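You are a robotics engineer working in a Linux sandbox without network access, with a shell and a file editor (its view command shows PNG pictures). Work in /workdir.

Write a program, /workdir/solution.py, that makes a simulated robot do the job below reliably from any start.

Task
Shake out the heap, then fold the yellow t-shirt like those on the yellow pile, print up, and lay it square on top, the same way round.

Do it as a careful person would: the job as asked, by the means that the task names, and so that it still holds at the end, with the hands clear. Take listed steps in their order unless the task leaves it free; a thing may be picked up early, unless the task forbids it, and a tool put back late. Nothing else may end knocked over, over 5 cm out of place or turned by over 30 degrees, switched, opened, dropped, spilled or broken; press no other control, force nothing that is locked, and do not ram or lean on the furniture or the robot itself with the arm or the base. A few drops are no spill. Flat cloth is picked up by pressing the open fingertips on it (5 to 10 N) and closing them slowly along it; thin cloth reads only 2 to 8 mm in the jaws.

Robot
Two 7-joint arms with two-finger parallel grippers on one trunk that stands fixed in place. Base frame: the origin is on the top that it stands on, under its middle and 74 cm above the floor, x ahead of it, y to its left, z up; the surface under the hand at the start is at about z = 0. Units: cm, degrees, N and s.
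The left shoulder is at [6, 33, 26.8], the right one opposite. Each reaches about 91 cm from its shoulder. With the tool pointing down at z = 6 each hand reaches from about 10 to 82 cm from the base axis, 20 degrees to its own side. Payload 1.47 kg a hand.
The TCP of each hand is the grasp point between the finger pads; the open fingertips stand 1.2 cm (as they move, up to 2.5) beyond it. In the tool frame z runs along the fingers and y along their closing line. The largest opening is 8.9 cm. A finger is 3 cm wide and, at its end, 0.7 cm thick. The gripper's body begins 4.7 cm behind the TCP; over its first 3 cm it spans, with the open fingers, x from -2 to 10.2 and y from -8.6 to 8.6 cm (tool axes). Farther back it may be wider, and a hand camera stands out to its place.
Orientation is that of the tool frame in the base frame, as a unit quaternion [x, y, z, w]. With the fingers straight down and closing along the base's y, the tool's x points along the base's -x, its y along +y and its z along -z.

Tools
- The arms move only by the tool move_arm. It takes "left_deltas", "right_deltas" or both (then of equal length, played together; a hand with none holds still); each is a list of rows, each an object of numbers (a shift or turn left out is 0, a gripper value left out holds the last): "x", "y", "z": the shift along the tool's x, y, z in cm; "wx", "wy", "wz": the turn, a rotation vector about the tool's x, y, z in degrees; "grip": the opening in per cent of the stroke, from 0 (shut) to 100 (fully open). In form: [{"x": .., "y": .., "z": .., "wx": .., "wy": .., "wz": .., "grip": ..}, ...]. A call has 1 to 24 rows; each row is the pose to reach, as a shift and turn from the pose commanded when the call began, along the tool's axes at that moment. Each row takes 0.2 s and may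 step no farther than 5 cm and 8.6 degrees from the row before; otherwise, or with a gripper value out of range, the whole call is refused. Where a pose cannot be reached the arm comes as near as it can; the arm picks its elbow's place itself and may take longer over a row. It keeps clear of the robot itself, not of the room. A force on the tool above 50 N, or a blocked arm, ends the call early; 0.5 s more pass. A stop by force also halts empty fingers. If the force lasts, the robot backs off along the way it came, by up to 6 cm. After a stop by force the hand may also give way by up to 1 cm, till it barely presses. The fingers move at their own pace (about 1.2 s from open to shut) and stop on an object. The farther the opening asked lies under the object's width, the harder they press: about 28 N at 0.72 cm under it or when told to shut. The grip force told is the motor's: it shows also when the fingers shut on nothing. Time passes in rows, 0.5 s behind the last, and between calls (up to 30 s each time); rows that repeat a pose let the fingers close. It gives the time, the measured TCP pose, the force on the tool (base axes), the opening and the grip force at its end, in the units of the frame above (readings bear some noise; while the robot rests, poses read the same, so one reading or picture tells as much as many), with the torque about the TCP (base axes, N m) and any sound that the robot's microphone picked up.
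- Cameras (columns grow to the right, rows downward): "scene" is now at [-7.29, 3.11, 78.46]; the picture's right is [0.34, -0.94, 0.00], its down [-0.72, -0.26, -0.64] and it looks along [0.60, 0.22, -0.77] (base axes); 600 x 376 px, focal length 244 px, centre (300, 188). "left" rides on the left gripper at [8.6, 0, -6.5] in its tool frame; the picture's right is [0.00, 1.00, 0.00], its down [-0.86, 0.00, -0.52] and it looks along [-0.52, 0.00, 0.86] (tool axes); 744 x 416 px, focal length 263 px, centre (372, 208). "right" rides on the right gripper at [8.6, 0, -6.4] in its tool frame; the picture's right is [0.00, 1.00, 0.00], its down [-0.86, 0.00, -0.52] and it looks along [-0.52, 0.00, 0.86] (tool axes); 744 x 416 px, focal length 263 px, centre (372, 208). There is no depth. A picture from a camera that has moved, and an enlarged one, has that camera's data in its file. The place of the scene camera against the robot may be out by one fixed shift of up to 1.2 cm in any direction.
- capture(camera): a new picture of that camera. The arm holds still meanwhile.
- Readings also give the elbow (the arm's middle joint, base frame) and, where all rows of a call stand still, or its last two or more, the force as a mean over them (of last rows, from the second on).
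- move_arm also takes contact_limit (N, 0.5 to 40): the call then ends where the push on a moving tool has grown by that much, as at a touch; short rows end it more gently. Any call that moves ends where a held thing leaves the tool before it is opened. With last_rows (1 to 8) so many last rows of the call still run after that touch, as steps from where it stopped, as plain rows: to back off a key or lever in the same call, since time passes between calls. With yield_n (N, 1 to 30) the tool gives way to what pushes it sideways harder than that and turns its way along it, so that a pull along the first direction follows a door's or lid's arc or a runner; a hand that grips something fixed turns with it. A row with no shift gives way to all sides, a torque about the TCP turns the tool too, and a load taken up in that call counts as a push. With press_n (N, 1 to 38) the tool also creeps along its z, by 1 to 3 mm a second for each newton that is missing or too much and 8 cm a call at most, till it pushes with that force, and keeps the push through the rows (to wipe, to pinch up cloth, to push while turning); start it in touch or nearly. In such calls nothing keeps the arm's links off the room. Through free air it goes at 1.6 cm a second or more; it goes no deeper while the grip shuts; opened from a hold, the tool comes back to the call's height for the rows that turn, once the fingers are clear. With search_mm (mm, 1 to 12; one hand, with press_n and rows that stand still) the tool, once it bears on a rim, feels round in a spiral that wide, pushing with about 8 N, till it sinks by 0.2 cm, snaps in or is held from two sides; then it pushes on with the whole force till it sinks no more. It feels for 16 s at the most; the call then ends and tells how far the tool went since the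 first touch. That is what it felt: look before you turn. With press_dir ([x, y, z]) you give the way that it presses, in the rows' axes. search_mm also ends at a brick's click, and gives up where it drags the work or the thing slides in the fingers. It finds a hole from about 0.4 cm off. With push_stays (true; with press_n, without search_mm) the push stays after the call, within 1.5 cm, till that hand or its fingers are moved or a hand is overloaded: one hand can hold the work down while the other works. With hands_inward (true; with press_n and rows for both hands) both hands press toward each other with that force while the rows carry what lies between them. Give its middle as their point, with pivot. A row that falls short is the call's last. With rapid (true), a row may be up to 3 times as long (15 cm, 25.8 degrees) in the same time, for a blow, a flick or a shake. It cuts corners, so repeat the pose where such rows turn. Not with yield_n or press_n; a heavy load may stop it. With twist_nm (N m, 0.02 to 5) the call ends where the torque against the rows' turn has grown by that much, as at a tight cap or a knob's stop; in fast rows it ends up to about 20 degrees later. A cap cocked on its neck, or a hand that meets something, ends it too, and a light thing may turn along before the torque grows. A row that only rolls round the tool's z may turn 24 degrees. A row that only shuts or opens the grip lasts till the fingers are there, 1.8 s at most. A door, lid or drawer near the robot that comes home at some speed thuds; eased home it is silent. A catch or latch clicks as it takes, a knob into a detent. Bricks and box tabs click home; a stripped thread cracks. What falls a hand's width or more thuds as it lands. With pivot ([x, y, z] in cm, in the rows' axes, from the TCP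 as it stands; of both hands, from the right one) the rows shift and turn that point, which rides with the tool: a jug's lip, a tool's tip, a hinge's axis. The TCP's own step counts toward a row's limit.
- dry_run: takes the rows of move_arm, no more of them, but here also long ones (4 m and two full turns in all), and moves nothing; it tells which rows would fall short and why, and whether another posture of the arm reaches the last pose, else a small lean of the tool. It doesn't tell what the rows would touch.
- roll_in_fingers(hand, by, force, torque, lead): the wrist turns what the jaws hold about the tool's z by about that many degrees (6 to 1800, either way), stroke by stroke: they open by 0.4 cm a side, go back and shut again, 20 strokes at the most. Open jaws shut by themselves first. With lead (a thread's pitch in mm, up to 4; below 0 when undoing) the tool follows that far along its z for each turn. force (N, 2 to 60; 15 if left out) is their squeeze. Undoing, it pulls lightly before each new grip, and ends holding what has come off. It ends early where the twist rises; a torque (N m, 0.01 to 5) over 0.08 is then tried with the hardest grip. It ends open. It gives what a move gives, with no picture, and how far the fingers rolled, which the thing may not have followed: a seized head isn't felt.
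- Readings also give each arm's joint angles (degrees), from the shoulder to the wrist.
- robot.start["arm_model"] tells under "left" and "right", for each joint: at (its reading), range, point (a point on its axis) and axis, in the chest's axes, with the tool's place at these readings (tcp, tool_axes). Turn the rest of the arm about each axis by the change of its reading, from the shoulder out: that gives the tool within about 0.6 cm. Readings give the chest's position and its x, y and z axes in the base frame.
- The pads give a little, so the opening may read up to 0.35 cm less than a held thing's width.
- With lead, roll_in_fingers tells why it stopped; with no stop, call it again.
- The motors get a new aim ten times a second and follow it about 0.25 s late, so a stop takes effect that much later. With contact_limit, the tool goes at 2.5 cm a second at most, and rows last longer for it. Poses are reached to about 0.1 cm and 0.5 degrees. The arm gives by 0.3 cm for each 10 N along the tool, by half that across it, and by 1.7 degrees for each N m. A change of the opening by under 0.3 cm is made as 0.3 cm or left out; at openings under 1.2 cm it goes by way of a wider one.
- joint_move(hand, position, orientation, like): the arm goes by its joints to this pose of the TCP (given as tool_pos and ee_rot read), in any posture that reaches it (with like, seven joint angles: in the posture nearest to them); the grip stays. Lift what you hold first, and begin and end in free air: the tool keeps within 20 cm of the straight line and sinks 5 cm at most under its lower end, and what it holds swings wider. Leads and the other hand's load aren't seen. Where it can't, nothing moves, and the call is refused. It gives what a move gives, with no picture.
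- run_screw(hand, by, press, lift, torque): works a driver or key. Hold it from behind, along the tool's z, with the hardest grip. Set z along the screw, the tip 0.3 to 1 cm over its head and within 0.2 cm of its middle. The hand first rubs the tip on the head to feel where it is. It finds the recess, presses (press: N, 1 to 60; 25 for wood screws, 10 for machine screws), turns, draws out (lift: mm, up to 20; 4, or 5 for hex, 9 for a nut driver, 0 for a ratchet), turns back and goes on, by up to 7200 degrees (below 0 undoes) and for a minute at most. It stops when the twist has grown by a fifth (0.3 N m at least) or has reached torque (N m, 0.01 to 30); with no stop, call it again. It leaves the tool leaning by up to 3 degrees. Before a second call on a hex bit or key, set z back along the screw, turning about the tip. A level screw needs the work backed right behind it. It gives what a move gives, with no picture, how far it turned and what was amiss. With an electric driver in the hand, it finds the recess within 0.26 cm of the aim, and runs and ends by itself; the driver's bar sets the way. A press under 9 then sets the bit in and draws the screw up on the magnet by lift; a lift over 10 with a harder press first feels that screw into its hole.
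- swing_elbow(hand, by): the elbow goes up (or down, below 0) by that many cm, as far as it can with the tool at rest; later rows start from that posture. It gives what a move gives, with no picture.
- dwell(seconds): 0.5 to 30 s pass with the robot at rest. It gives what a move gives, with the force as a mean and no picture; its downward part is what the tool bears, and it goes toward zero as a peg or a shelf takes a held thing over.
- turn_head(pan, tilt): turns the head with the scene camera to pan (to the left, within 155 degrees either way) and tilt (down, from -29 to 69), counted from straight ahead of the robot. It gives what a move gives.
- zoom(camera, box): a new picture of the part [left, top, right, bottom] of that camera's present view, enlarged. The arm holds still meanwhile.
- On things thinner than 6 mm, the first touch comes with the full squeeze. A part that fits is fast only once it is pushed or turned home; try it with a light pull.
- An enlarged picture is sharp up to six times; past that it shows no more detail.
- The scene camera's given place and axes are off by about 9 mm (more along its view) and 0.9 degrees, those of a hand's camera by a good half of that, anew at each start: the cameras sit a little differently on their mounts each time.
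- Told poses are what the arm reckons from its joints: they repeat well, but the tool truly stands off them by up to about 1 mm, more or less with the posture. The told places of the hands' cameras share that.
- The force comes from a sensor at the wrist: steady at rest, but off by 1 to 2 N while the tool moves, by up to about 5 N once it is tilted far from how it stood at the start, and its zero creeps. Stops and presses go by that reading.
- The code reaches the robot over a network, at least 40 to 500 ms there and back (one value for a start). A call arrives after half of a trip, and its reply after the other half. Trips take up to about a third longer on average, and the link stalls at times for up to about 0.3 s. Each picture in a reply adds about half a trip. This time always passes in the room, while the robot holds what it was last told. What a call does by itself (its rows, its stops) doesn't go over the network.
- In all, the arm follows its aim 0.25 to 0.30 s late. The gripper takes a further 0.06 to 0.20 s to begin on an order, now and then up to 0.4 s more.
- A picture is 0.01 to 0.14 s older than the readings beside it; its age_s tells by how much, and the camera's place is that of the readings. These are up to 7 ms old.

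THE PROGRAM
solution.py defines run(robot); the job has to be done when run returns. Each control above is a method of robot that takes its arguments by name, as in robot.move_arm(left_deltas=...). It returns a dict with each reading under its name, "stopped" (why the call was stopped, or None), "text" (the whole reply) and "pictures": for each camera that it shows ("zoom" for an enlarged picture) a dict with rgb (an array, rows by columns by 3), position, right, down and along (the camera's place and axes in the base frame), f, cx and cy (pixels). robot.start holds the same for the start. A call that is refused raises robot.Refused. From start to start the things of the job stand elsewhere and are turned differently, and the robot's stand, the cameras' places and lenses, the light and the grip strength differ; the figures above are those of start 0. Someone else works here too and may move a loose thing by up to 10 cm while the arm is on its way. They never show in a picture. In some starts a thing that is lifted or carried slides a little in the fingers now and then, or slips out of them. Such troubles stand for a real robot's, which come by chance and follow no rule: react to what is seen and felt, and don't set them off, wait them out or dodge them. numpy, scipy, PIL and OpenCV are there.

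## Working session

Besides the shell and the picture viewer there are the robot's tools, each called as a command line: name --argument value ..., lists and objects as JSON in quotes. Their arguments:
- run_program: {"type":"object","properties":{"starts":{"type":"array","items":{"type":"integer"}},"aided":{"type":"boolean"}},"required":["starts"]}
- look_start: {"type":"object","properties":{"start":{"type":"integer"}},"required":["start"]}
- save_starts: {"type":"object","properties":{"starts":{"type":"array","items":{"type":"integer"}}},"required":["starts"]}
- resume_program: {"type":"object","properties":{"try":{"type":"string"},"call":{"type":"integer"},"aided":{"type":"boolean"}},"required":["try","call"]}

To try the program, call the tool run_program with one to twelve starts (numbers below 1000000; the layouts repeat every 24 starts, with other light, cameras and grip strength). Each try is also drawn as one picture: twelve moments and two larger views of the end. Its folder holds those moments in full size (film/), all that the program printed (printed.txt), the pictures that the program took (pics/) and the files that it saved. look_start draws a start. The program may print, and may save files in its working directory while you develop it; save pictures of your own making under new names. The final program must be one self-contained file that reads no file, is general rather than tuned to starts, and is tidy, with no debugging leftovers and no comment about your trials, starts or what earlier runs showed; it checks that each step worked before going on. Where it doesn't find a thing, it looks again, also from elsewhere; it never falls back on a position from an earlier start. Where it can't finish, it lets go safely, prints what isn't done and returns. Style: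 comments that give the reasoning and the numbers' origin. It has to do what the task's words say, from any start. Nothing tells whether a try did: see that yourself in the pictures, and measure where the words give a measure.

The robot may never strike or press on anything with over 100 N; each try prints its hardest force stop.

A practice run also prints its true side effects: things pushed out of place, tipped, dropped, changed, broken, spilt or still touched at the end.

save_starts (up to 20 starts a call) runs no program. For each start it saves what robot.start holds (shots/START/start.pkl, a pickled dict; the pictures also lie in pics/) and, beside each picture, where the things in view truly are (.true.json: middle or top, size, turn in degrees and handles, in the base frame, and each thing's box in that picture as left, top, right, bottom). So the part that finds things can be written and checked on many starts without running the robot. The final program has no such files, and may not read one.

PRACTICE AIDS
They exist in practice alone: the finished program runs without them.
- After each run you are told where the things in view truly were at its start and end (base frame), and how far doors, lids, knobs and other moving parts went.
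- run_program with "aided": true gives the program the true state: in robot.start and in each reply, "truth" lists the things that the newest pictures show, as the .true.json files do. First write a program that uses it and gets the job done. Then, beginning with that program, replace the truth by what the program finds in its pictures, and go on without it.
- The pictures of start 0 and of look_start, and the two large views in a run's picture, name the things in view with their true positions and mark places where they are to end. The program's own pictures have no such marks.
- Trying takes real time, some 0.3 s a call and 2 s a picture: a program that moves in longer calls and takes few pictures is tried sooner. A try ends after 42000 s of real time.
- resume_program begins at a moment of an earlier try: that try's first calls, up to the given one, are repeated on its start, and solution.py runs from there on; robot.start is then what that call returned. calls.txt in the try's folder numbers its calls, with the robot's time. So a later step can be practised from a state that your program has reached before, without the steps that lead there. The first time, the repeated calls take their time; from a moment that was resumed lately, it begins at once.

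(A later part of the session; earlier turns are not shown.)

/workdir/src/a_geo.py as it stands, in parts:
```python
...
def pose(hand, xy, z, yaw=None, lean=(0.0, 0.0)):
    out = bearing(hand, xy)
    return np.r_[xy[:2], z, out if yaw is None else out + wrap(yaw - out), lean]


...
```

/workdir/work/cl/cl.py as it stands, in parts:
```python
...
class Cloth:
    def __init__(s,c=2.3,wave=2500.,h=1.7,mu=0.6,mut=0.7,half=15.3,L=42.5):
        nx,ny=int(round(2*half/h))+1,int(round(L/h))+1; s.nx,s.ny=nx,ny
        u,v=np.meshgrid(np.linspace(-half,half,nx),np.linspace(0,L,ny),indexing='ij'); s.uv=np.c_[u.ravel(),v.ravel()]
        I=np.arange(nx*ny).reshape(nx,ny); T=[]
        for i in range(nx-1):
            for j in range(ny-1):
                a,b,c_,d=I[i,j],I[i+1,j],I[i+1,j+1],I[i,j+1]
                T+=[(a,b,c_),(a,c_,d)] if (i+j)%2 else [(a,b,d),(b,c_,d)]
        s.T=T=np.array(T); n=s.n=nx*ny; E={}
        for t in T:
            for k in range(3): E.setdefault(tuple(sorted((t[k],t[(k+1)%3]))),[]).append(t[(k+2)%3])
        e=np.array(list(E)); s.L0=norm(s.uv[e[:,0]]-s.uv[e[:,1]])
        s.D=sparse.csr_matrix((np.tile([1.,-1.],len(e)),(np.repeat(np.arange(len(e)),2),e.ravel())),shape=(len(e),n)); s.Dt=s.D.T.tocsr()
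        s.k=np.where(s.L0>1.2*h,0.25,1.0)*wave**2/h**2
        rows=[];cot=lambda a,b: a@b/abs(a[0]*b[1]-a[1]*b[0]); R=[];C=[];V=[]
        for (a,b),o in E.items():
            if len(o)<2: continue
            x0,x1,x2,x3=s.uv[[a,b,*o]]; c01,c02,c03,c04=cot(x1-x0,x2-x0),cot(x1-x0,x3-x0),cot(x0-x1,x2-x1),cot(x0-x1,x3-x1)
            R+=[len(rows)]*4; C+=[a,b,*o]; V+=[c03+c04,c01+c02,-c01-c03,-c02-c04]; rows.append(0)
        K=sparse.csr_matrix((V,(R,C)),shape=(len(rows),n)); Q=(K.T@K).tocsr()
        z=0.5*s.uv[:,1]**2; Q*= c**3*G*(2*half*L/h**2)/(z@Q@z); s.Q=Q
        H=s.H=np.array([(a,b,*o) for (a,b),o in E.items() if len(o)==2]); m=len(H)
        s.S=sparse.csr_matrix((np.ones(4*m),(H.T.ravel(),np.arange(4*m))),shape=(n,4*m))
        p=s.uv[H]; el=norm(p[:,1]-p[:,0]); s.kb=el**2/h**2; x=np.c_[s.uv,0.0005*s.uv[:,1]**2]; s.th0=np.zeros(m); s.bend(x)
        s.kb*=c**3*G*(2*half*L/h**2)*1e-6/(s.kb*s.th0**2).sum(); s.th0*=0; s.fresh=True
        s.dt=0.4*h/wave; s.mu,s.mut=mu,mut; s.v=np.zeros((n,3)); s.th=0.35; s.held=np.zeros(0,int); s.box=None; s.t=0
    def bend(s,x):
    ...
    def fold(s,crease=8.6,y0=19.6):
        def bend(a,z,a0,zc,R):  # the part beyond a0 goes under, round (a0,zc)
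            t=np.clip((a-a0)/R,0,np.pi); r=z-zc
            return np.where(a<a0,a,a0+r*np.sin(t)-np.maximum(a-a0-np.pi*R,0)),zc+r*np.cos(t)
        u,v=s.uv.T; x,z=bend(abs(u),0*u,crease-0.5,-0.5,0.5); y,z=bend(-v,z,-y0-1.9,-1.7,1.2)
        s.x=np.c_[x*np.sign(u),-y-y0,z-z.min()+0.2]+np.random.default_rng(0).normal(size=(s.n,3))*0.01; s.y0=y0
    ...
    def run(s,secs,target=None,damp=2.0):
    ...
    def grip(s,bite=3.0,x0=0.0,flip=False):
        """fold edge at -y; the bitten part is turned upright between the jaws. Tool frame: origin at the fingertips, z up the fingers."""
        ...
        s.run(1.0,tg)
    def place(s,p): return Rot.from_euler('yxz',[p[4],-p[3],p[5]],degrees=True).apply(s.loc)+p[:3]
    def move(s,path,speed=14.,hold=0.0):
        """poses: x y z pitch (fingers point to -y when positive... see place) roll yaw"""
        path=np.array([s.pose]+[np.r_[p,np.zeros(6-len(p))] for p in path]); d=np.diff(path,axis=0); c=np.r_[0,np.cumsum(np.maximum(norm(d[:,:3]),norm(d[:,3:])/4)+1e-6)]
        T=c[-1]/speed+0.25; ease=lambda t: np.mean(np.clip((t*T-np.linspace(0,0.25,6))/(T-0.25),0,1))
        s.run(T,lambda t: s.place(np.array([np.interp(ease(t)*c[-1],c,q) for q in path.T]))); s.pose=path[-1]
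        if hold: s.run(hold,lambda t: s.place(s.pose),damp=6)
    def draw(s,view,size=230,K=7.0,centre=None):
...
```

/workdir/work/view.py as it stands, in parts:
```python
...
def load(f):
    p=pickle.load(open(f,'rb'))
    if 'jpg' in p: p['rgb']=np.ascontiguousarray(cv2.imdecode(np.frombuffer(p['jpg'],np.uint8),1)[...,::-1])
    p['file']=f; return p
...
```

View /workdir/work/a.png

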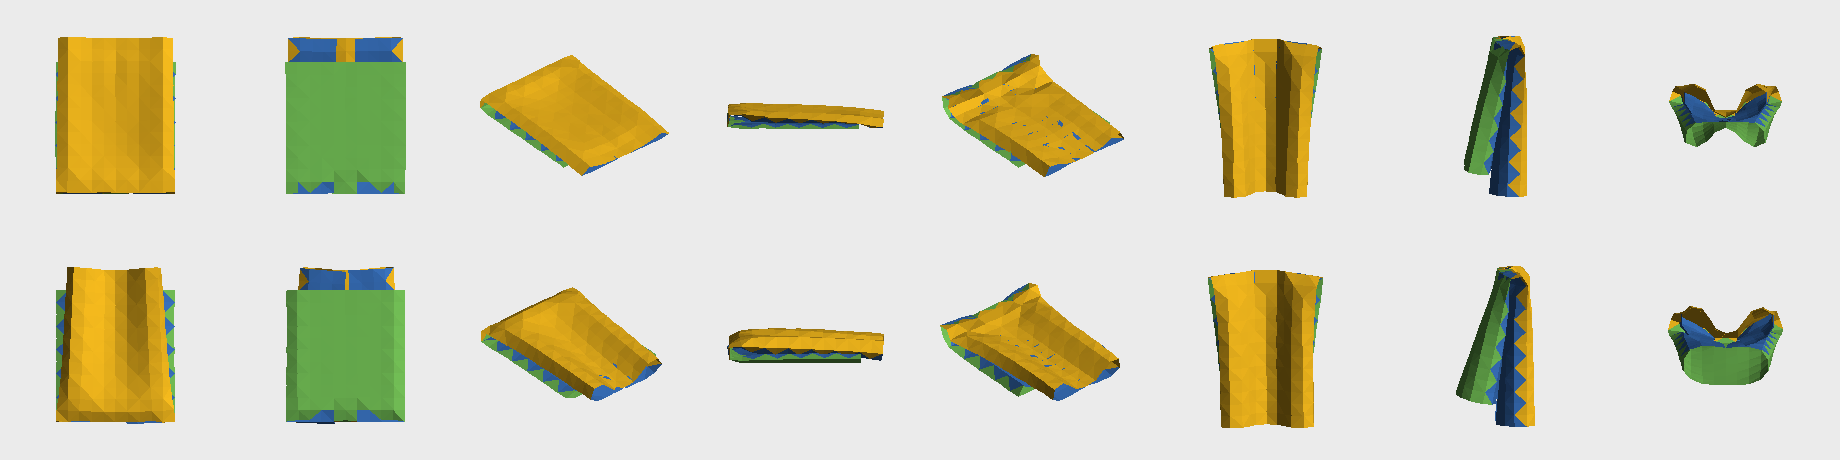

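```bash
cd /workdir/work/cl && python3 - <<'E'
s=open('cl.py').read()
s=s.replace("half=15.3,L=42.5):","half=15.3,L=42.5,seed=0):")
s=s.replace("        s.T=T=np.array(T);","""        from scipy.spatial import Delaunay
        r=np.random.default_rng(seed); J=r.uniform(-0.22,0.22,(nx,ny,2))*h; J[:,1::2,0]+=0.22*h; J[:,0::2,0]-=0.22*h; J[[0,-1],:,0]=0; J[:,[0,-1],1]=0; s.uv=s.uv+J.reshape(-1,2); T=Delaunay(s.uv).simplices
        s.T=T=np.array(T);""")
s=s.replace("s.k=np.where(s.L0>1.2*h,0.25,1.0)*wave**2/h**2","s.k=0.7*wave**2/h**2")
s=s.replace("s.kb=el**2/h**2;","ar=lambda a,b: abs(a[:,0]*b[:,1]-a[:,1]*b[:,0]); s.kb=el**2/(ar(p[:,1]-p[:,0],p[:,2]-p[:,0])+ar(p[:,1]-p[:,0],p[:,3]-p[:,0]));")
s=s.replace("    def place(s,p)","""    def release(s,secs=1.0): s.held=s.held[:0]; s.run(secs,damp=5)
    def measure(s):
        u,v=s.uv.T; out=[]
        for sel in (v>37,v<5): out.append(np.ptp(s.x[sel,0]))
        return out+[s.x[:,2].max()-(4.1 if s.box is not None else 0)]
    def place(s,p)""")
open('cl.py','w').write(s)
E
cat > a2.py <<'E'
from cl import *
from multiprocessing import Pool
import copy
SETS=[dict(c=1.5,wave=1500,seed=0),dict(c=1.8,wave=1500,seed=1),dict(c=1.3,wave=2500,seed=2),dict(c=1.7,wave=2500,seed=3),dict(c=1.5,wave=900,seed=4),dict(c=2.0,wave=900,seed=5)]
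def mk(i):
    c=Cloth(**SETS[i]); c.dt=min(c.dt,3.5e-4); c.fold(); c.run(1.5,damp=10); pickle.dump(c,open(f'p{i}.pkl','wb')); m=c.measure()
    ims=[c.draw(v) for v in ('top','obl','side')]
    c.grip(); ims+=[c.draw('obl')]; y=c.pose[1]; c.move([(0,y+4,11),(0,y+12,20),(0,y+16,28)],hold=0.7); ims+=[c.draw(v) for v in ('front','side','below')]; pickle.dump(c,open(f'h{i}.pkl','wb')); print(i,np.round(m,1),np.round(c.measure(),1))
    c.box=(np.array([0,0.]),np.array([9.45,11.45])); d=19.5; e=-8.5; c.x[:,1]+=e+d+2-c.pose[1]; c.pose[1]=e+d+2
    c.move([(0,e+d+2,4.1+d),(0,e+.5*d,4.1+.7*d-0.5),(0,e+2.5,7.9),(0,e,5.6)],12); c.release(); ims+=[c.draw('top')]
    return np.hstack(ims)
if __name__=='__main__': cv2.imwrite('../a.png',np.vstack(Pool(2).map(mk,range(6))))
E
time python3 a2.py
```

```text
1 [16.4 17.4  4.1] [10.4 10.9 30.4]
2 [16.4 16.6  3.8] [13.2 13.3 30.4]
4 [17.4 18.   3.2] [ 9.9  9.2 30.3]
0 [16.7 17.9  3.9] [ 8.4 11.6 30.5]
3 [16.  17.4  4.9] [10.8 12.2 30.6]
5 [16.  17.   3.7] [10.   9.7 30.5]
real	0m23.406s
user	0m45.286s
sys	0m0.066s
```

View /workdir/work/a.png

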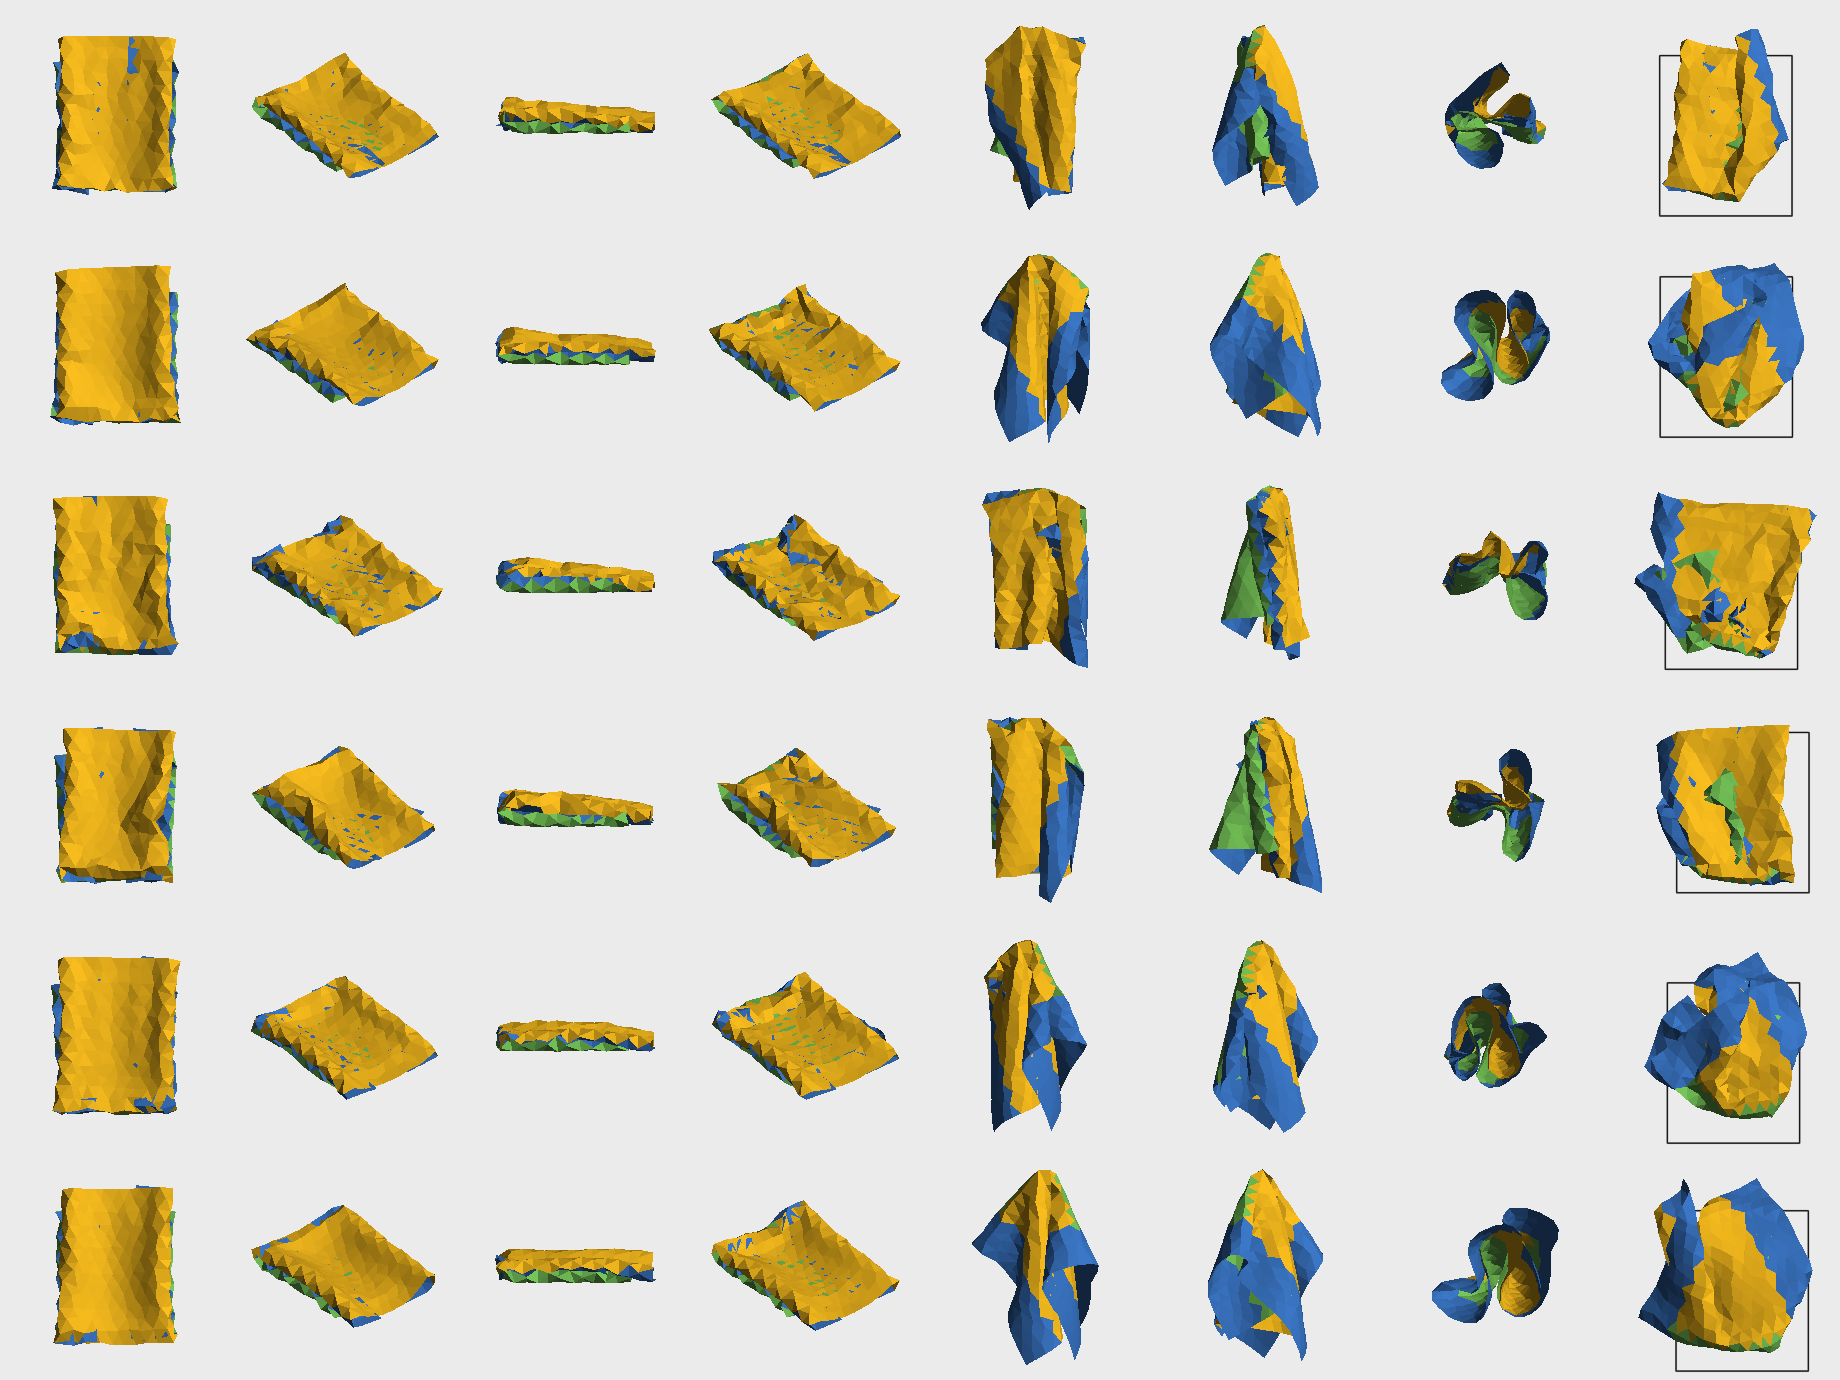

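```bash
cd /workdir/work/cl && python3 - <<'E'
s=open('cl.py').read()
s=s.replace("s.uv=s.uv+J.reshape(-1,2); T=Delaunay(s.uv).simplices","J[:,1::2,0]-=0.22*h; J[1:-1,0::2,0]+=0.22*h; J[[0,-1],:,0]=0; s.uv=s.uv+0.15*J.reshape(-1,2)")
s=s.replace("s.k=0.7*wave**2/h**2","s.k=np.where(s.L0>1.22*h,shear,1.0)*wave**2/h**2").replace("seed=0):","seed=0,shear=0.25):")
s=s.replace("s.th=0.35","s.th=0.45")
open('cl.py','w').write(s)
E
sed -i 's/^SETS=.*/SETS=[dict(c=1.5,wave=2000,seed=0),dict(c=1.8,wave=1500,seed=1),dict(c=1.3,wave=2500,seed=2),dict(c=1.7,wave=2500,seed=3,shear=0.05),dict(c=1.5,wave=1500,seed=4,shear=1),dict(c=2.0,wave=1500,seed=5,shear=0.1)]/' a2.py; time python3 a2.py
```

```text
1 [16.4 17.   3. ] [10.3 10.3 30.2]
2 [16.7 17.   2.7] [13.   9.8 30.2]
4 [16.5 17.1  2.1] [11.3  9.6 30.2]
0 [16.7 17.1  2.1] [ 9.9 12.9 30.2]
3 [16.5 17.1  2.1] [12.3  8.7 30.2]
5 [15.9 17.   3.2] [13.1 10.6 30.2]
real	0m23.542s
user	0m45.760s
sys	0m0.091s
```

View /workdir/work/a.png

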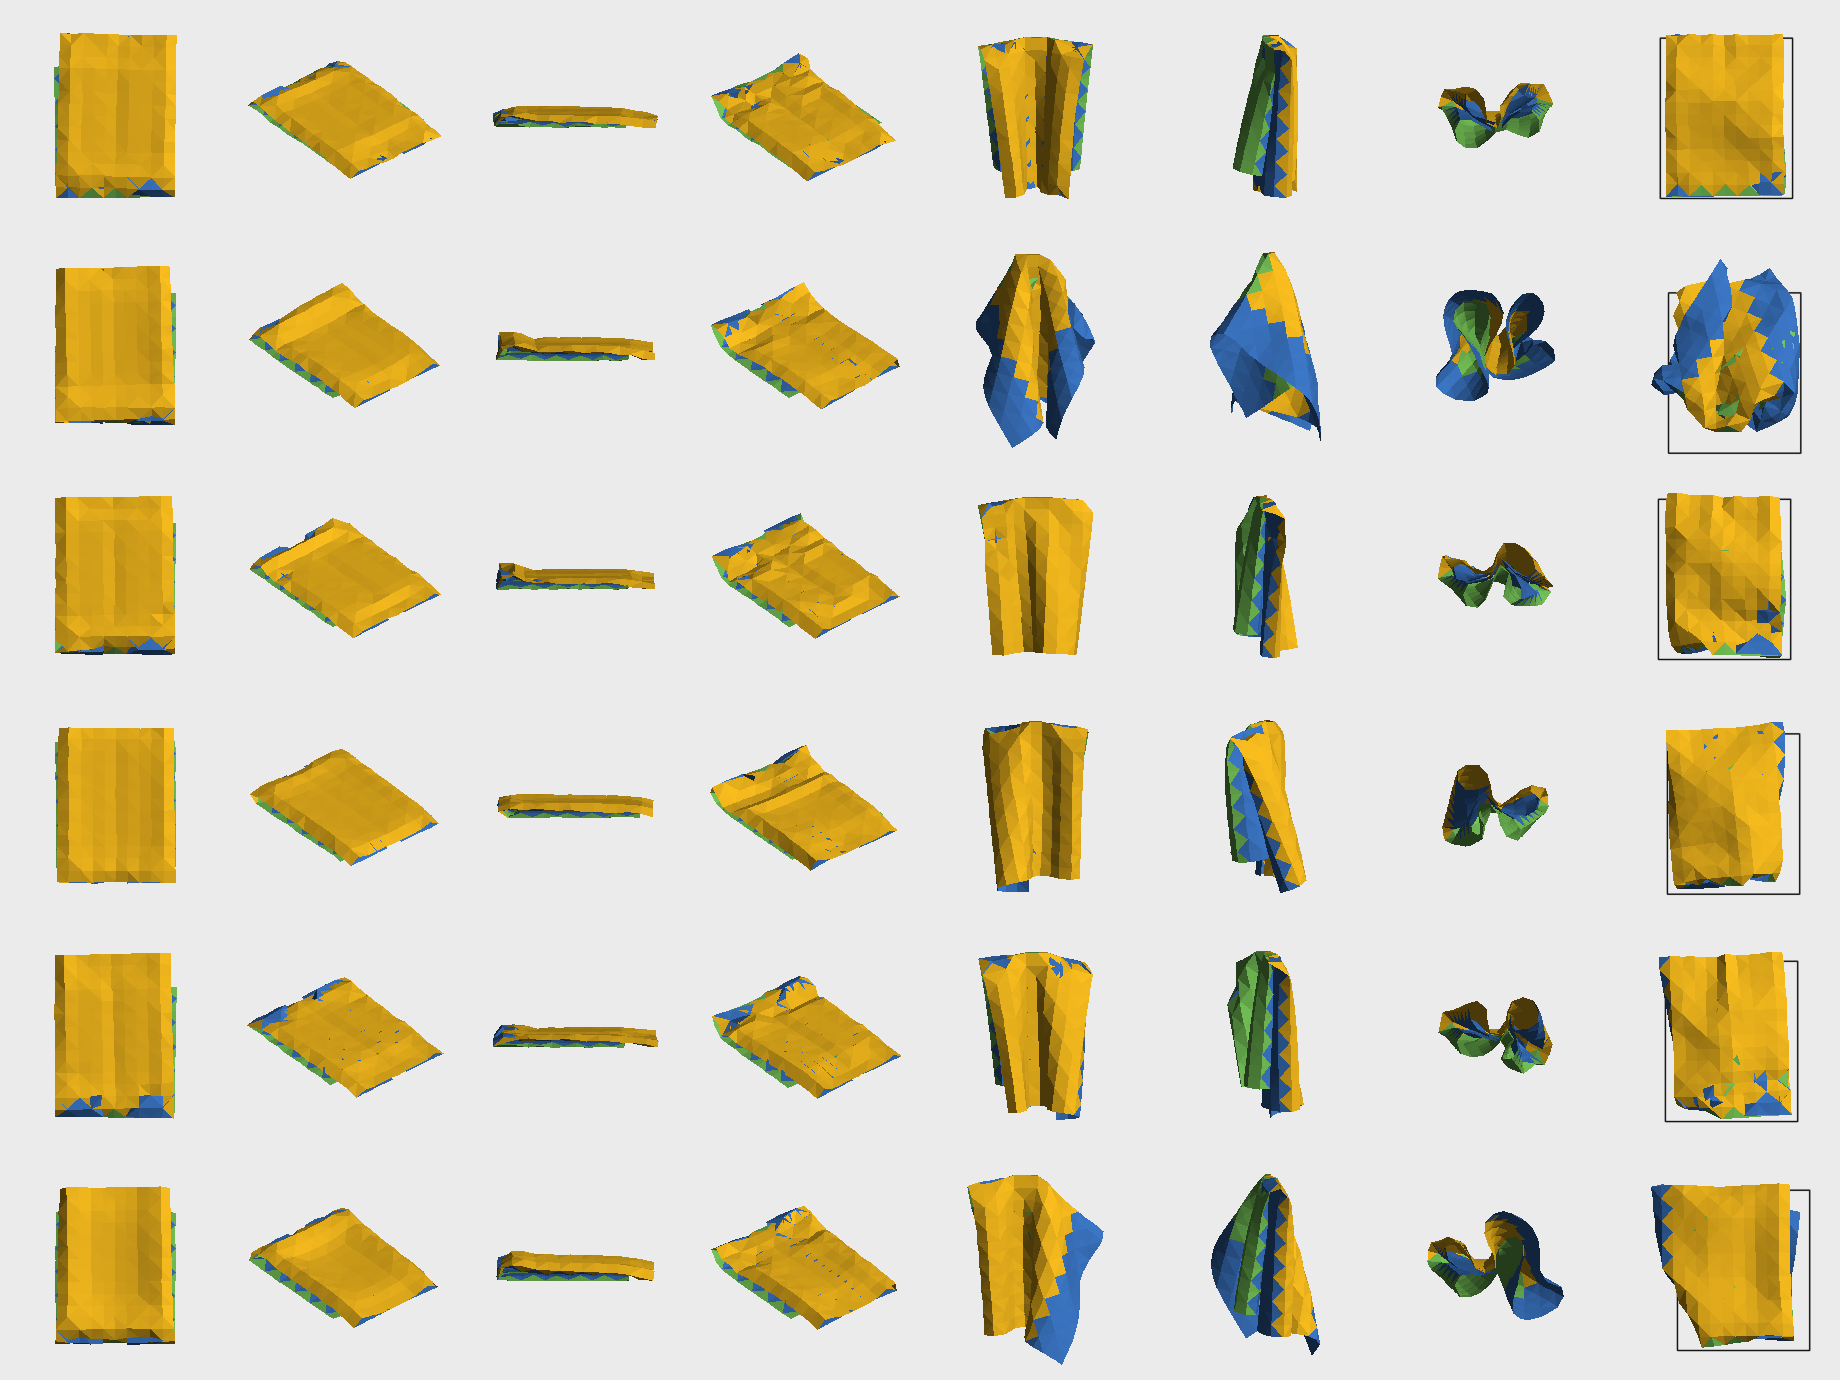

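```bash
cd /workdir/work/cl && cat > a3.py <<'E'
from cl import *
from multiprocessing import Pool
import copy
SETS=[dict(c=1.2,wave=2000,seed=0,mu=1.3,mut=1.3),dict(c=1.0,wave=2000,seed=1,mu=0.9,mut=1.0),dict(c=1.3,wave=2500,seed=2,mu=1.5,mut=1.5),dict(c=1.2,wave=2500,seed=3,shear=0.05,mu=1.2,mut=1.2),dict(c=1.1,wave=1500,seed=4,shear=1,mu=1.2,mut=1.2),dict(c=1.4,wave=2000,seed=5,shear=0.1,mu=1.5,mut=1.5),
 dict(c=0.9,wave=2000,seed=6,mu=1.3,mut=1.3),dict(c=1.1,wave=2000,seed=7,shear=0.1,mu=1.0,mut=1.0)]
d=19.5; e=-8.5; Z=4.1
def lay(c,over=2,speed=12,pitch=0):
    c.move([(0,e+d+over,Z+d,pitch),(0,e+.5*d,Z+.7*d-over/4,pitch),(0,e+2.5,7.9,pitch),(0,e,5.6,pitch)],speed)
def S_base(c): lay(c)
def S_fast(c): lay(c,speed=45)
def S_long(c): c.move([(0,e+d+11,28)],30,0.3); c.move([(0,e+d+10,Z+d-1),(0,e+.7*d,Z+.5*d),(0,e+4,9),(0,e,5.6)],12)
def S_tiltA(c): c.move([np.r_[c.pose[:3],70]],20,0.3); c.move([np.r_[c.pose[:3],0]],20); lay(c)
def S_pitchA(c): c.move([np.r_[c.pose[:3],40]],20,0.3); lay(c,pitch=40)
def S_pitchB(c): c.move([np.r_[c.pose[:3],-40]],20,0.3); lay(c,pitch=-40)
def S_yaw(c): c.move([(0,e+d+2,Z+d)],12); c.move([(0,e+d*t+(t>0)*1,Z+1.5+d*np.sqrt(1-(1-t)**2)*0.85*t**0.3,0,0,20*(-1)**k*(t>0.1)) for k,t in enumerate(np.linspace(0.9,0,10))],25)
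def S_side(c): c.move([(0,e+d+2,Z+d)],12); c.move([(2.5*(-1)**k*(t>0.1),e+d*t+(t>0)*1,Z+1.5+d*np.sqrt(1-(1-t)**2)*0.85*t**0.3) for k,t in enumerate(np.linspace(0.9,0,10))],20)
def S_bounce(c): c.move([(0,e+d+2,Z+d)],12); c.move([(0,e+d*t+(t>0)*1,Z+1.5+d*np.sqrt(1-(1-t)**2)*0.85*t**0.3+5*(k%2==0)) for k,t in enumerate(np.linspace(0.9,0,10))],30)
def S_swing(c): c.move([(0,e+d-12,28)],15,0.5); c.move([(0,e+d+3,24),(0,e+8,13),(0,e,5.6)],60)
def S_arc(c): c.move([(0,e+d+1,Z+d+1)]+[(0,e+d-d*np.sin(a),Z+1.5+(d-1)*np.cos(a)) for a in np.radians([15,30,45,60,75,90])],12)
NAMES=[k for k in list(globals()) if k.startswith('S_')]
def mk(i):
    c=Cloth(**SETS[i]); c.dt=min(c.dt,3.5e-4); c.fold(); c.run(1.5,damp=10); c.x0=c.x.copy(); c.m0=c.measure(); pickle.dump(c,open(f'p{i}.pkl','wb'))
    c.grip(); y=c.pose[1]; c.move([(0,y+4,11),(0,y+12,20),(0,y+16,28)],hold=0.7)
    c.box=(np.array([0,0.]),np.array([9.45,11.45])); c.x[:,1]+=e+d+2-c.pose[1]; c.pose[1]=e+d+2; pickle.dump(c,open(f'h{i}.pkl','wb')); return c.draw('below',150,5)
def go(a):
    c=pickle.load(open(f'h{a[0]}.pkl','rb')); globals()[a[1]](c); c.release(0.7); r=(c.x-c.x0)[:,:2]; r-=r.mean(0); im=c.draw('top',150,5); cv2.putText(im,a[1][2:],(2,12),0,0.45,(0,0,255))
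    return im,np.r_[np.sqrt((r*r).sum(1).mean()),c.m0[0]-c.measure()[0]]
if __name__=='__main__':
    P=Pool(2); h=P.map(mk,range(8)); R=P.map(go,[(i,n) for i in range(8) for n in NAMES],1); k=len(NAMES)
    cv2.imwrite('../a.png',np.vstack([np.hstack([h[i]]+[r[0] for r in R[i*k:i*k+k]]) for i in range(8)]))
    M=np.array([r[1] for r in R]).reshape(8,k,2)
    for j,n in enumerate(NAMES): print(n,M[:,j,0].round(1),M[:,j,1].round(1),M[:,j].mean(0).round(2))
E
time python3 a3.py
```

```text
S_base [1.5 3.4 2.7 2.  1.9 1.9 2.6 1.4] [-0.4  0.9 -1.1  1.2  5.8  0.4  1.9  0.4] [2.18 1.14]
S_fast [2.2 2.5 1.6 1.3 1.2 0.5 2.  0.4] [ 3.9  1.  -1.6  2.7  2.9  0.1  1.6  0.3] [1.46 1.36]
S_long [1.1 2.2 1.2 1.6 1.8 0.7 1.9 1.1] [ 2.6  0.2 -1.6 -1.2  4.9  2.6  3.2 -0. ] [1.45 1.34]
S_tiltA [2.3 3.7 2.2 2.3 2.4 1.4 2.1 1.7] [ 6.4  2.  -0.8  5.1  7.7  0.3  1.5  0.8] [2.27 2.87]
S_pitchA [3.  4.  2.5 2.6 3.2 1.7 2.6 2.4] [6.8 2.6 0.7 7.4 8.1 2.3 4.6 2.2] [2.76 4.33]
S_pitchB [1.9 2.4 1.6 1.7 1.7 1.5 1.7 1.2] [-1.3 -0.1 -0.9 -0.3  1.   0.4  0.4  0.5] [ 1.7  -0.03]
S_yaw [2.  3.8 2.  1.9 2.8 1.2 2.7 1.6] [-0.2  1.5 -0.6  1.9  3.8 -0.1  4.4  0.5] [2.23 1.4 ]
S_side [2.  3.5 2.7 2.  2.5 2.1 2.9 2.2] [-0.5 -0.1 -0.1  1.5  2.9  0.4  2.9  1.5] [2.46 1.06]
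S_bounce [3.4 3.8 2.8 3.2 3.1 3.  3.7 2.5] [6.1 3.8 0.4 3.1 4.6 1.7 4.  3.9] [3.19 3.45]
S_swing [1.3 2.5 1.  2.4 1.7 0.5 1.1 0.7] [ 2.6  0.8 -1.1  5.5  3.8 -0.  -0.1 -0.1] [1.39 1.44]
S_arc [3.8 4.9 3.5 3.8 3.7 2.1 4.  2.5] [0.8 1.9 0.4 4.7 6.8 1.  4.3 1.9] [3.54 2.73]
real	2m47.327s
user	5m28.019s
sys	0m0.253s
```

View /workdir/work/a.png

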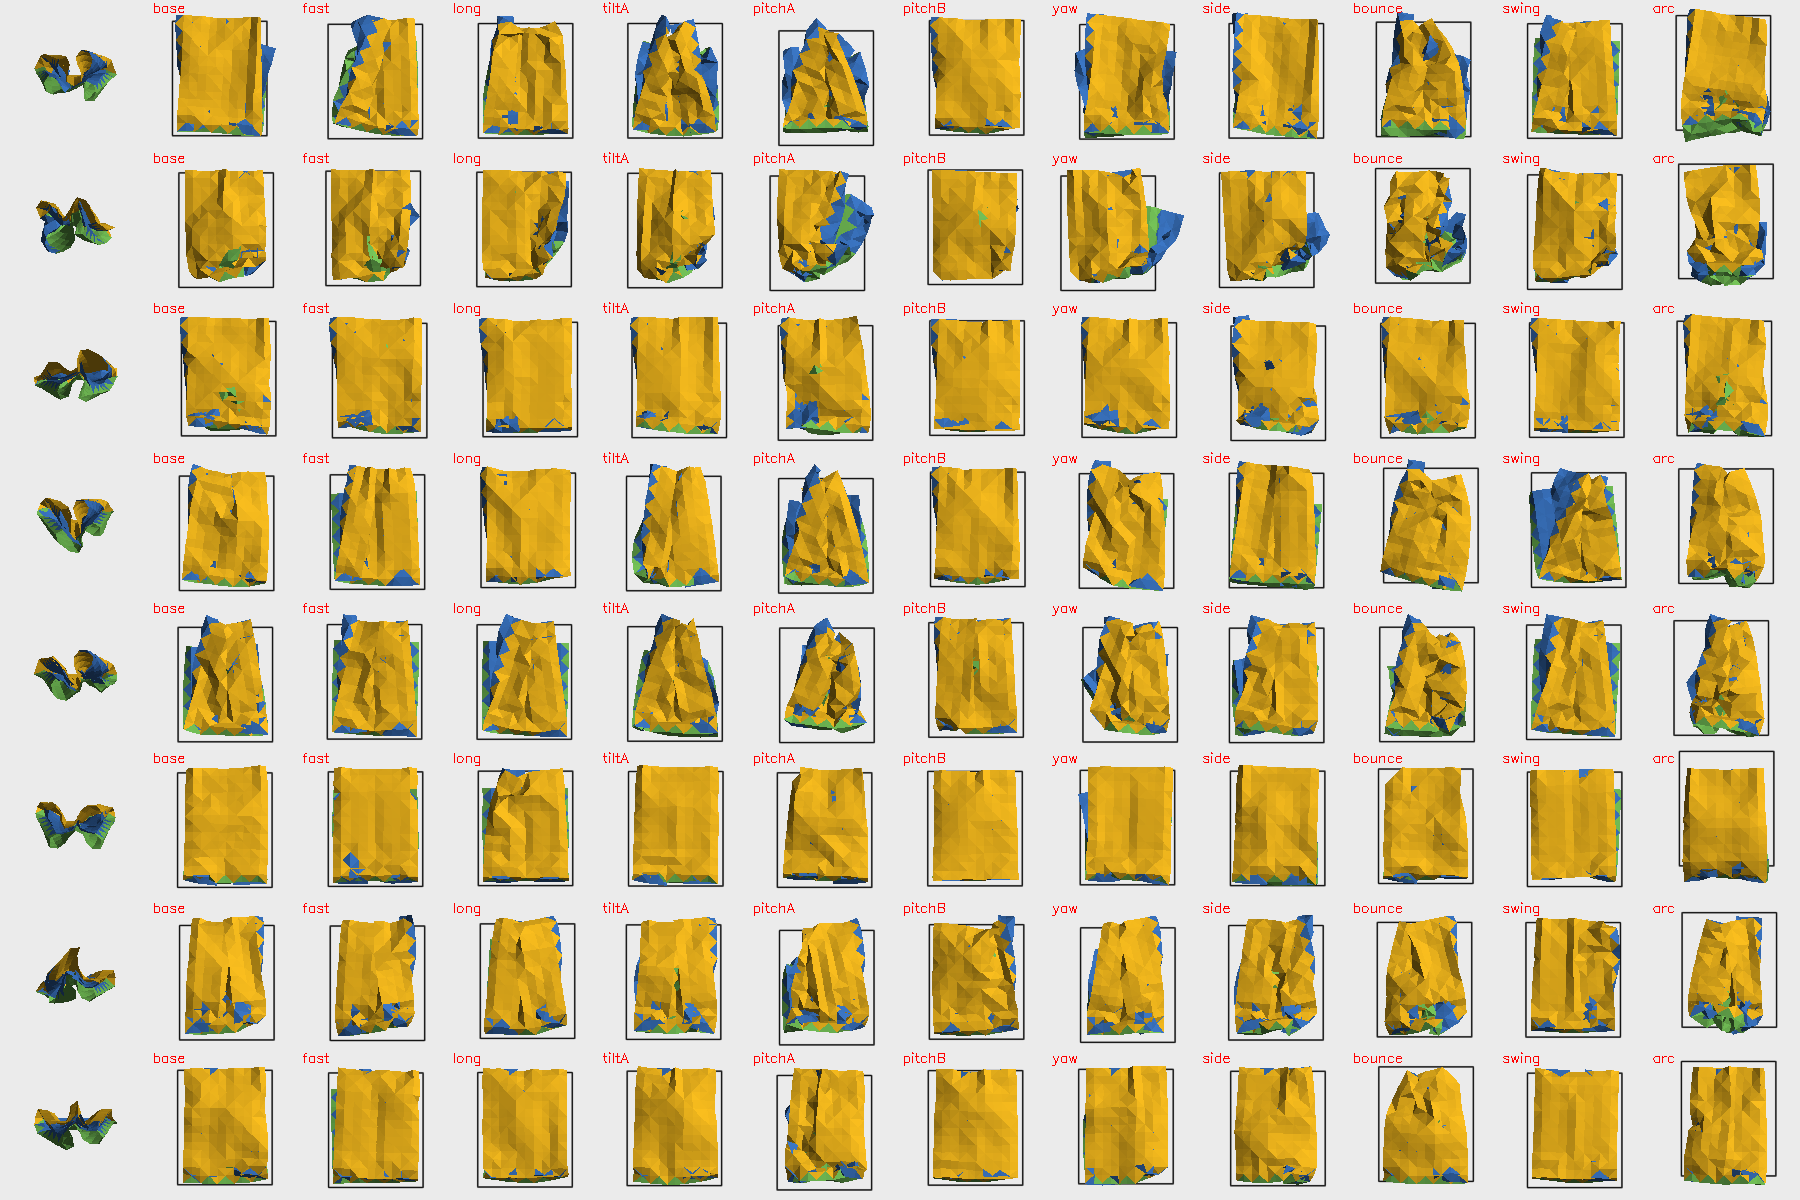

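```bash
cd /workdir/work/cl && cat > a4.py <<'E'
from a3 import *
def run(i,bite=3.0,p_up=0,p_hang=0,p_end=None,speed=12,over=2,low=0.7,x0=0,wait=0.7):
    c=pickle.load(open(f'p{i}.pkl','rb')); c.grip(bite,x0); y=c.pose[1]; D=22.5-bite; E=-11.5+bite; p_end=p_hang if p_end is None else p_end
    c.move([(x0,y+.5,4,p_up),(x0,y+4,11,p_up),(x0,y+12,20,p_up),(x0,y+16,D+9,p_up)],20,hold=0.3); c.move([(x0,y+16,D+9,p_hang)],20,hold=wait); h=c.draw('below',150,5)
    c.box=(np.array([0,0.]),np.array([9.45,11.45])); c.x[:,1]+=E+D+over-c.pose[1]; c.pose[1]=E+D+over
    c.move([(x0,E+D+over,Z+D,p_hang),(x0,E+.5*D,Z+low*D-over/4,(p_hang+p_end)/2),(x0,E+2.5,7.9,p_end),(x0,E,5.6,p_end)],speed); c.release(0.7)
    r=(c.x-c.x0)[:,:2]; r-=r.mean(0); return c.draw('top',150,5),np.r_[np.sqrt((r*r).sum(1).mean()),c.m0[0]-c.measure()[0]],h
def go(a):
    im,m,h=run(a[0],**a[1]); cv2.putText(im,' '.join(f'{k[:3]}{v}' for k,v in a[1].items()),(2,12),0,0.33,(0,0,255)); return np.vstack([im,h[35:115]]),m
def sweep(V,sets=(0,1,3,4,6,7)):
    R=Pool(2).map(go,[(i,n) for i in sets for n in V],1); k=len(V); n=len(sets)
    cv2.imwrite('../a.png',np.vstack([np.hstack([r[0] for r in R[i*k:i*k+k]]) for i in range(n)]))
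    M=np.array([r[1] for r in R]).reshape(n,k,2)
    for j,v in enumerate(V): print(M[:,j].mean(0).round(2),M[:,j,0].round(1),M[:,j,1].round(1),v)
if __name__=='__main__':
    sweep([dict(),dict(p_hang=-20),dict(p_hang=-45),dict(p_hang=-70),dict(p_up=-45,p_hang=-45),dict(p_up=-45,p_hang=0),dict(p_end=-45),dict(p_hang=-45,p_end=0),dict(p_hang=-45,speed=40),dict(p_hang=-45,low=0.55),dict(bite=5),dict(bite=5,p_hang=-45)])
E
time python3 a4.py
```

```text
[2.3 2.8] [1.4 3.3 2.3 2.5 2.8 1.5] [-0.2  0.8  7.2  5.4  1.8  1.8] {}
[2.13 0.87] [1.7 2.7 1.7 2.4 2.4 1.8] [-1.4 -0.1 -0.9  4.1  2.9  0.6] {'p_hang': -20}
[ 1.73 -0.55] [1.5 2.1 1.9 1.4 1.9 1.5] [-1.4  0.2 -1.6 -0.7 -0.6  0.8] {'p_hang': -45}
[ 1.86 -0.68] [1.8 2.  2.2 1.6 1.9 1.6] [-3.   1.4 -2.5 -0.4 -0.2  0.6] {'p_hang': -70}
[ 1.84 -0.64] [2.  2.4 2.1 1.5 1.8 1.3] [-2.7  0.4 -1.2 -1.5  0.6  0.6] {'p_up': -45, 'p_hang': -45}
[2.14 0.3 ] [2.2 2.9 1.5 1.7 2.5 2.2] [-0.9  0.6 -1.2 -0.5  2.4  1.3] {'p_up': -45, 'p_hang': 0}
[2.04 1.56] [1.1 2.9 1.5 2.3 2.9 1.6] [-1.3  0.3  4.1  3.6  2.   0.6] {'p_end': -45}
[1.93 0.47] [1.8 2.6 1.7 1.5 2.5 1.5] [-1.2 -0.  -1.3  2.2  2.5  0.6] {'p_hang': -45, 'p_end': 0}
[1.58 0.43] [1.6 2.  1.7 1.2 1.9 1.2] [-0.8  0.4  0.3  2.8 -0.6  0.5] {'p_hang': -45, 'speed': 40}
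[ 1.82 -0.11] [1.9 2.5 1.9 1.4 1.8 1.4] [-1.4  0.3 -1.2  1.2  0.2  0.3] {'p_hang': -45, 'low': 0.55}
[2.26 0.75] [2.  3.3 1.9 2.3 2.5 1.6] [0.9 0.6 0.1 0.8 0.8 1.3] {'bite': 5}
[1.73 0.31] [1.6 2.1 1.3 1.9 2.  1.6] [ 0.7  0.4  0.3 -0.2  0.3  0.5] {'bite': 5, 'p_hang': -45}
real	4m29.908s
user	8m45.843s
sys	0m0.191s
```

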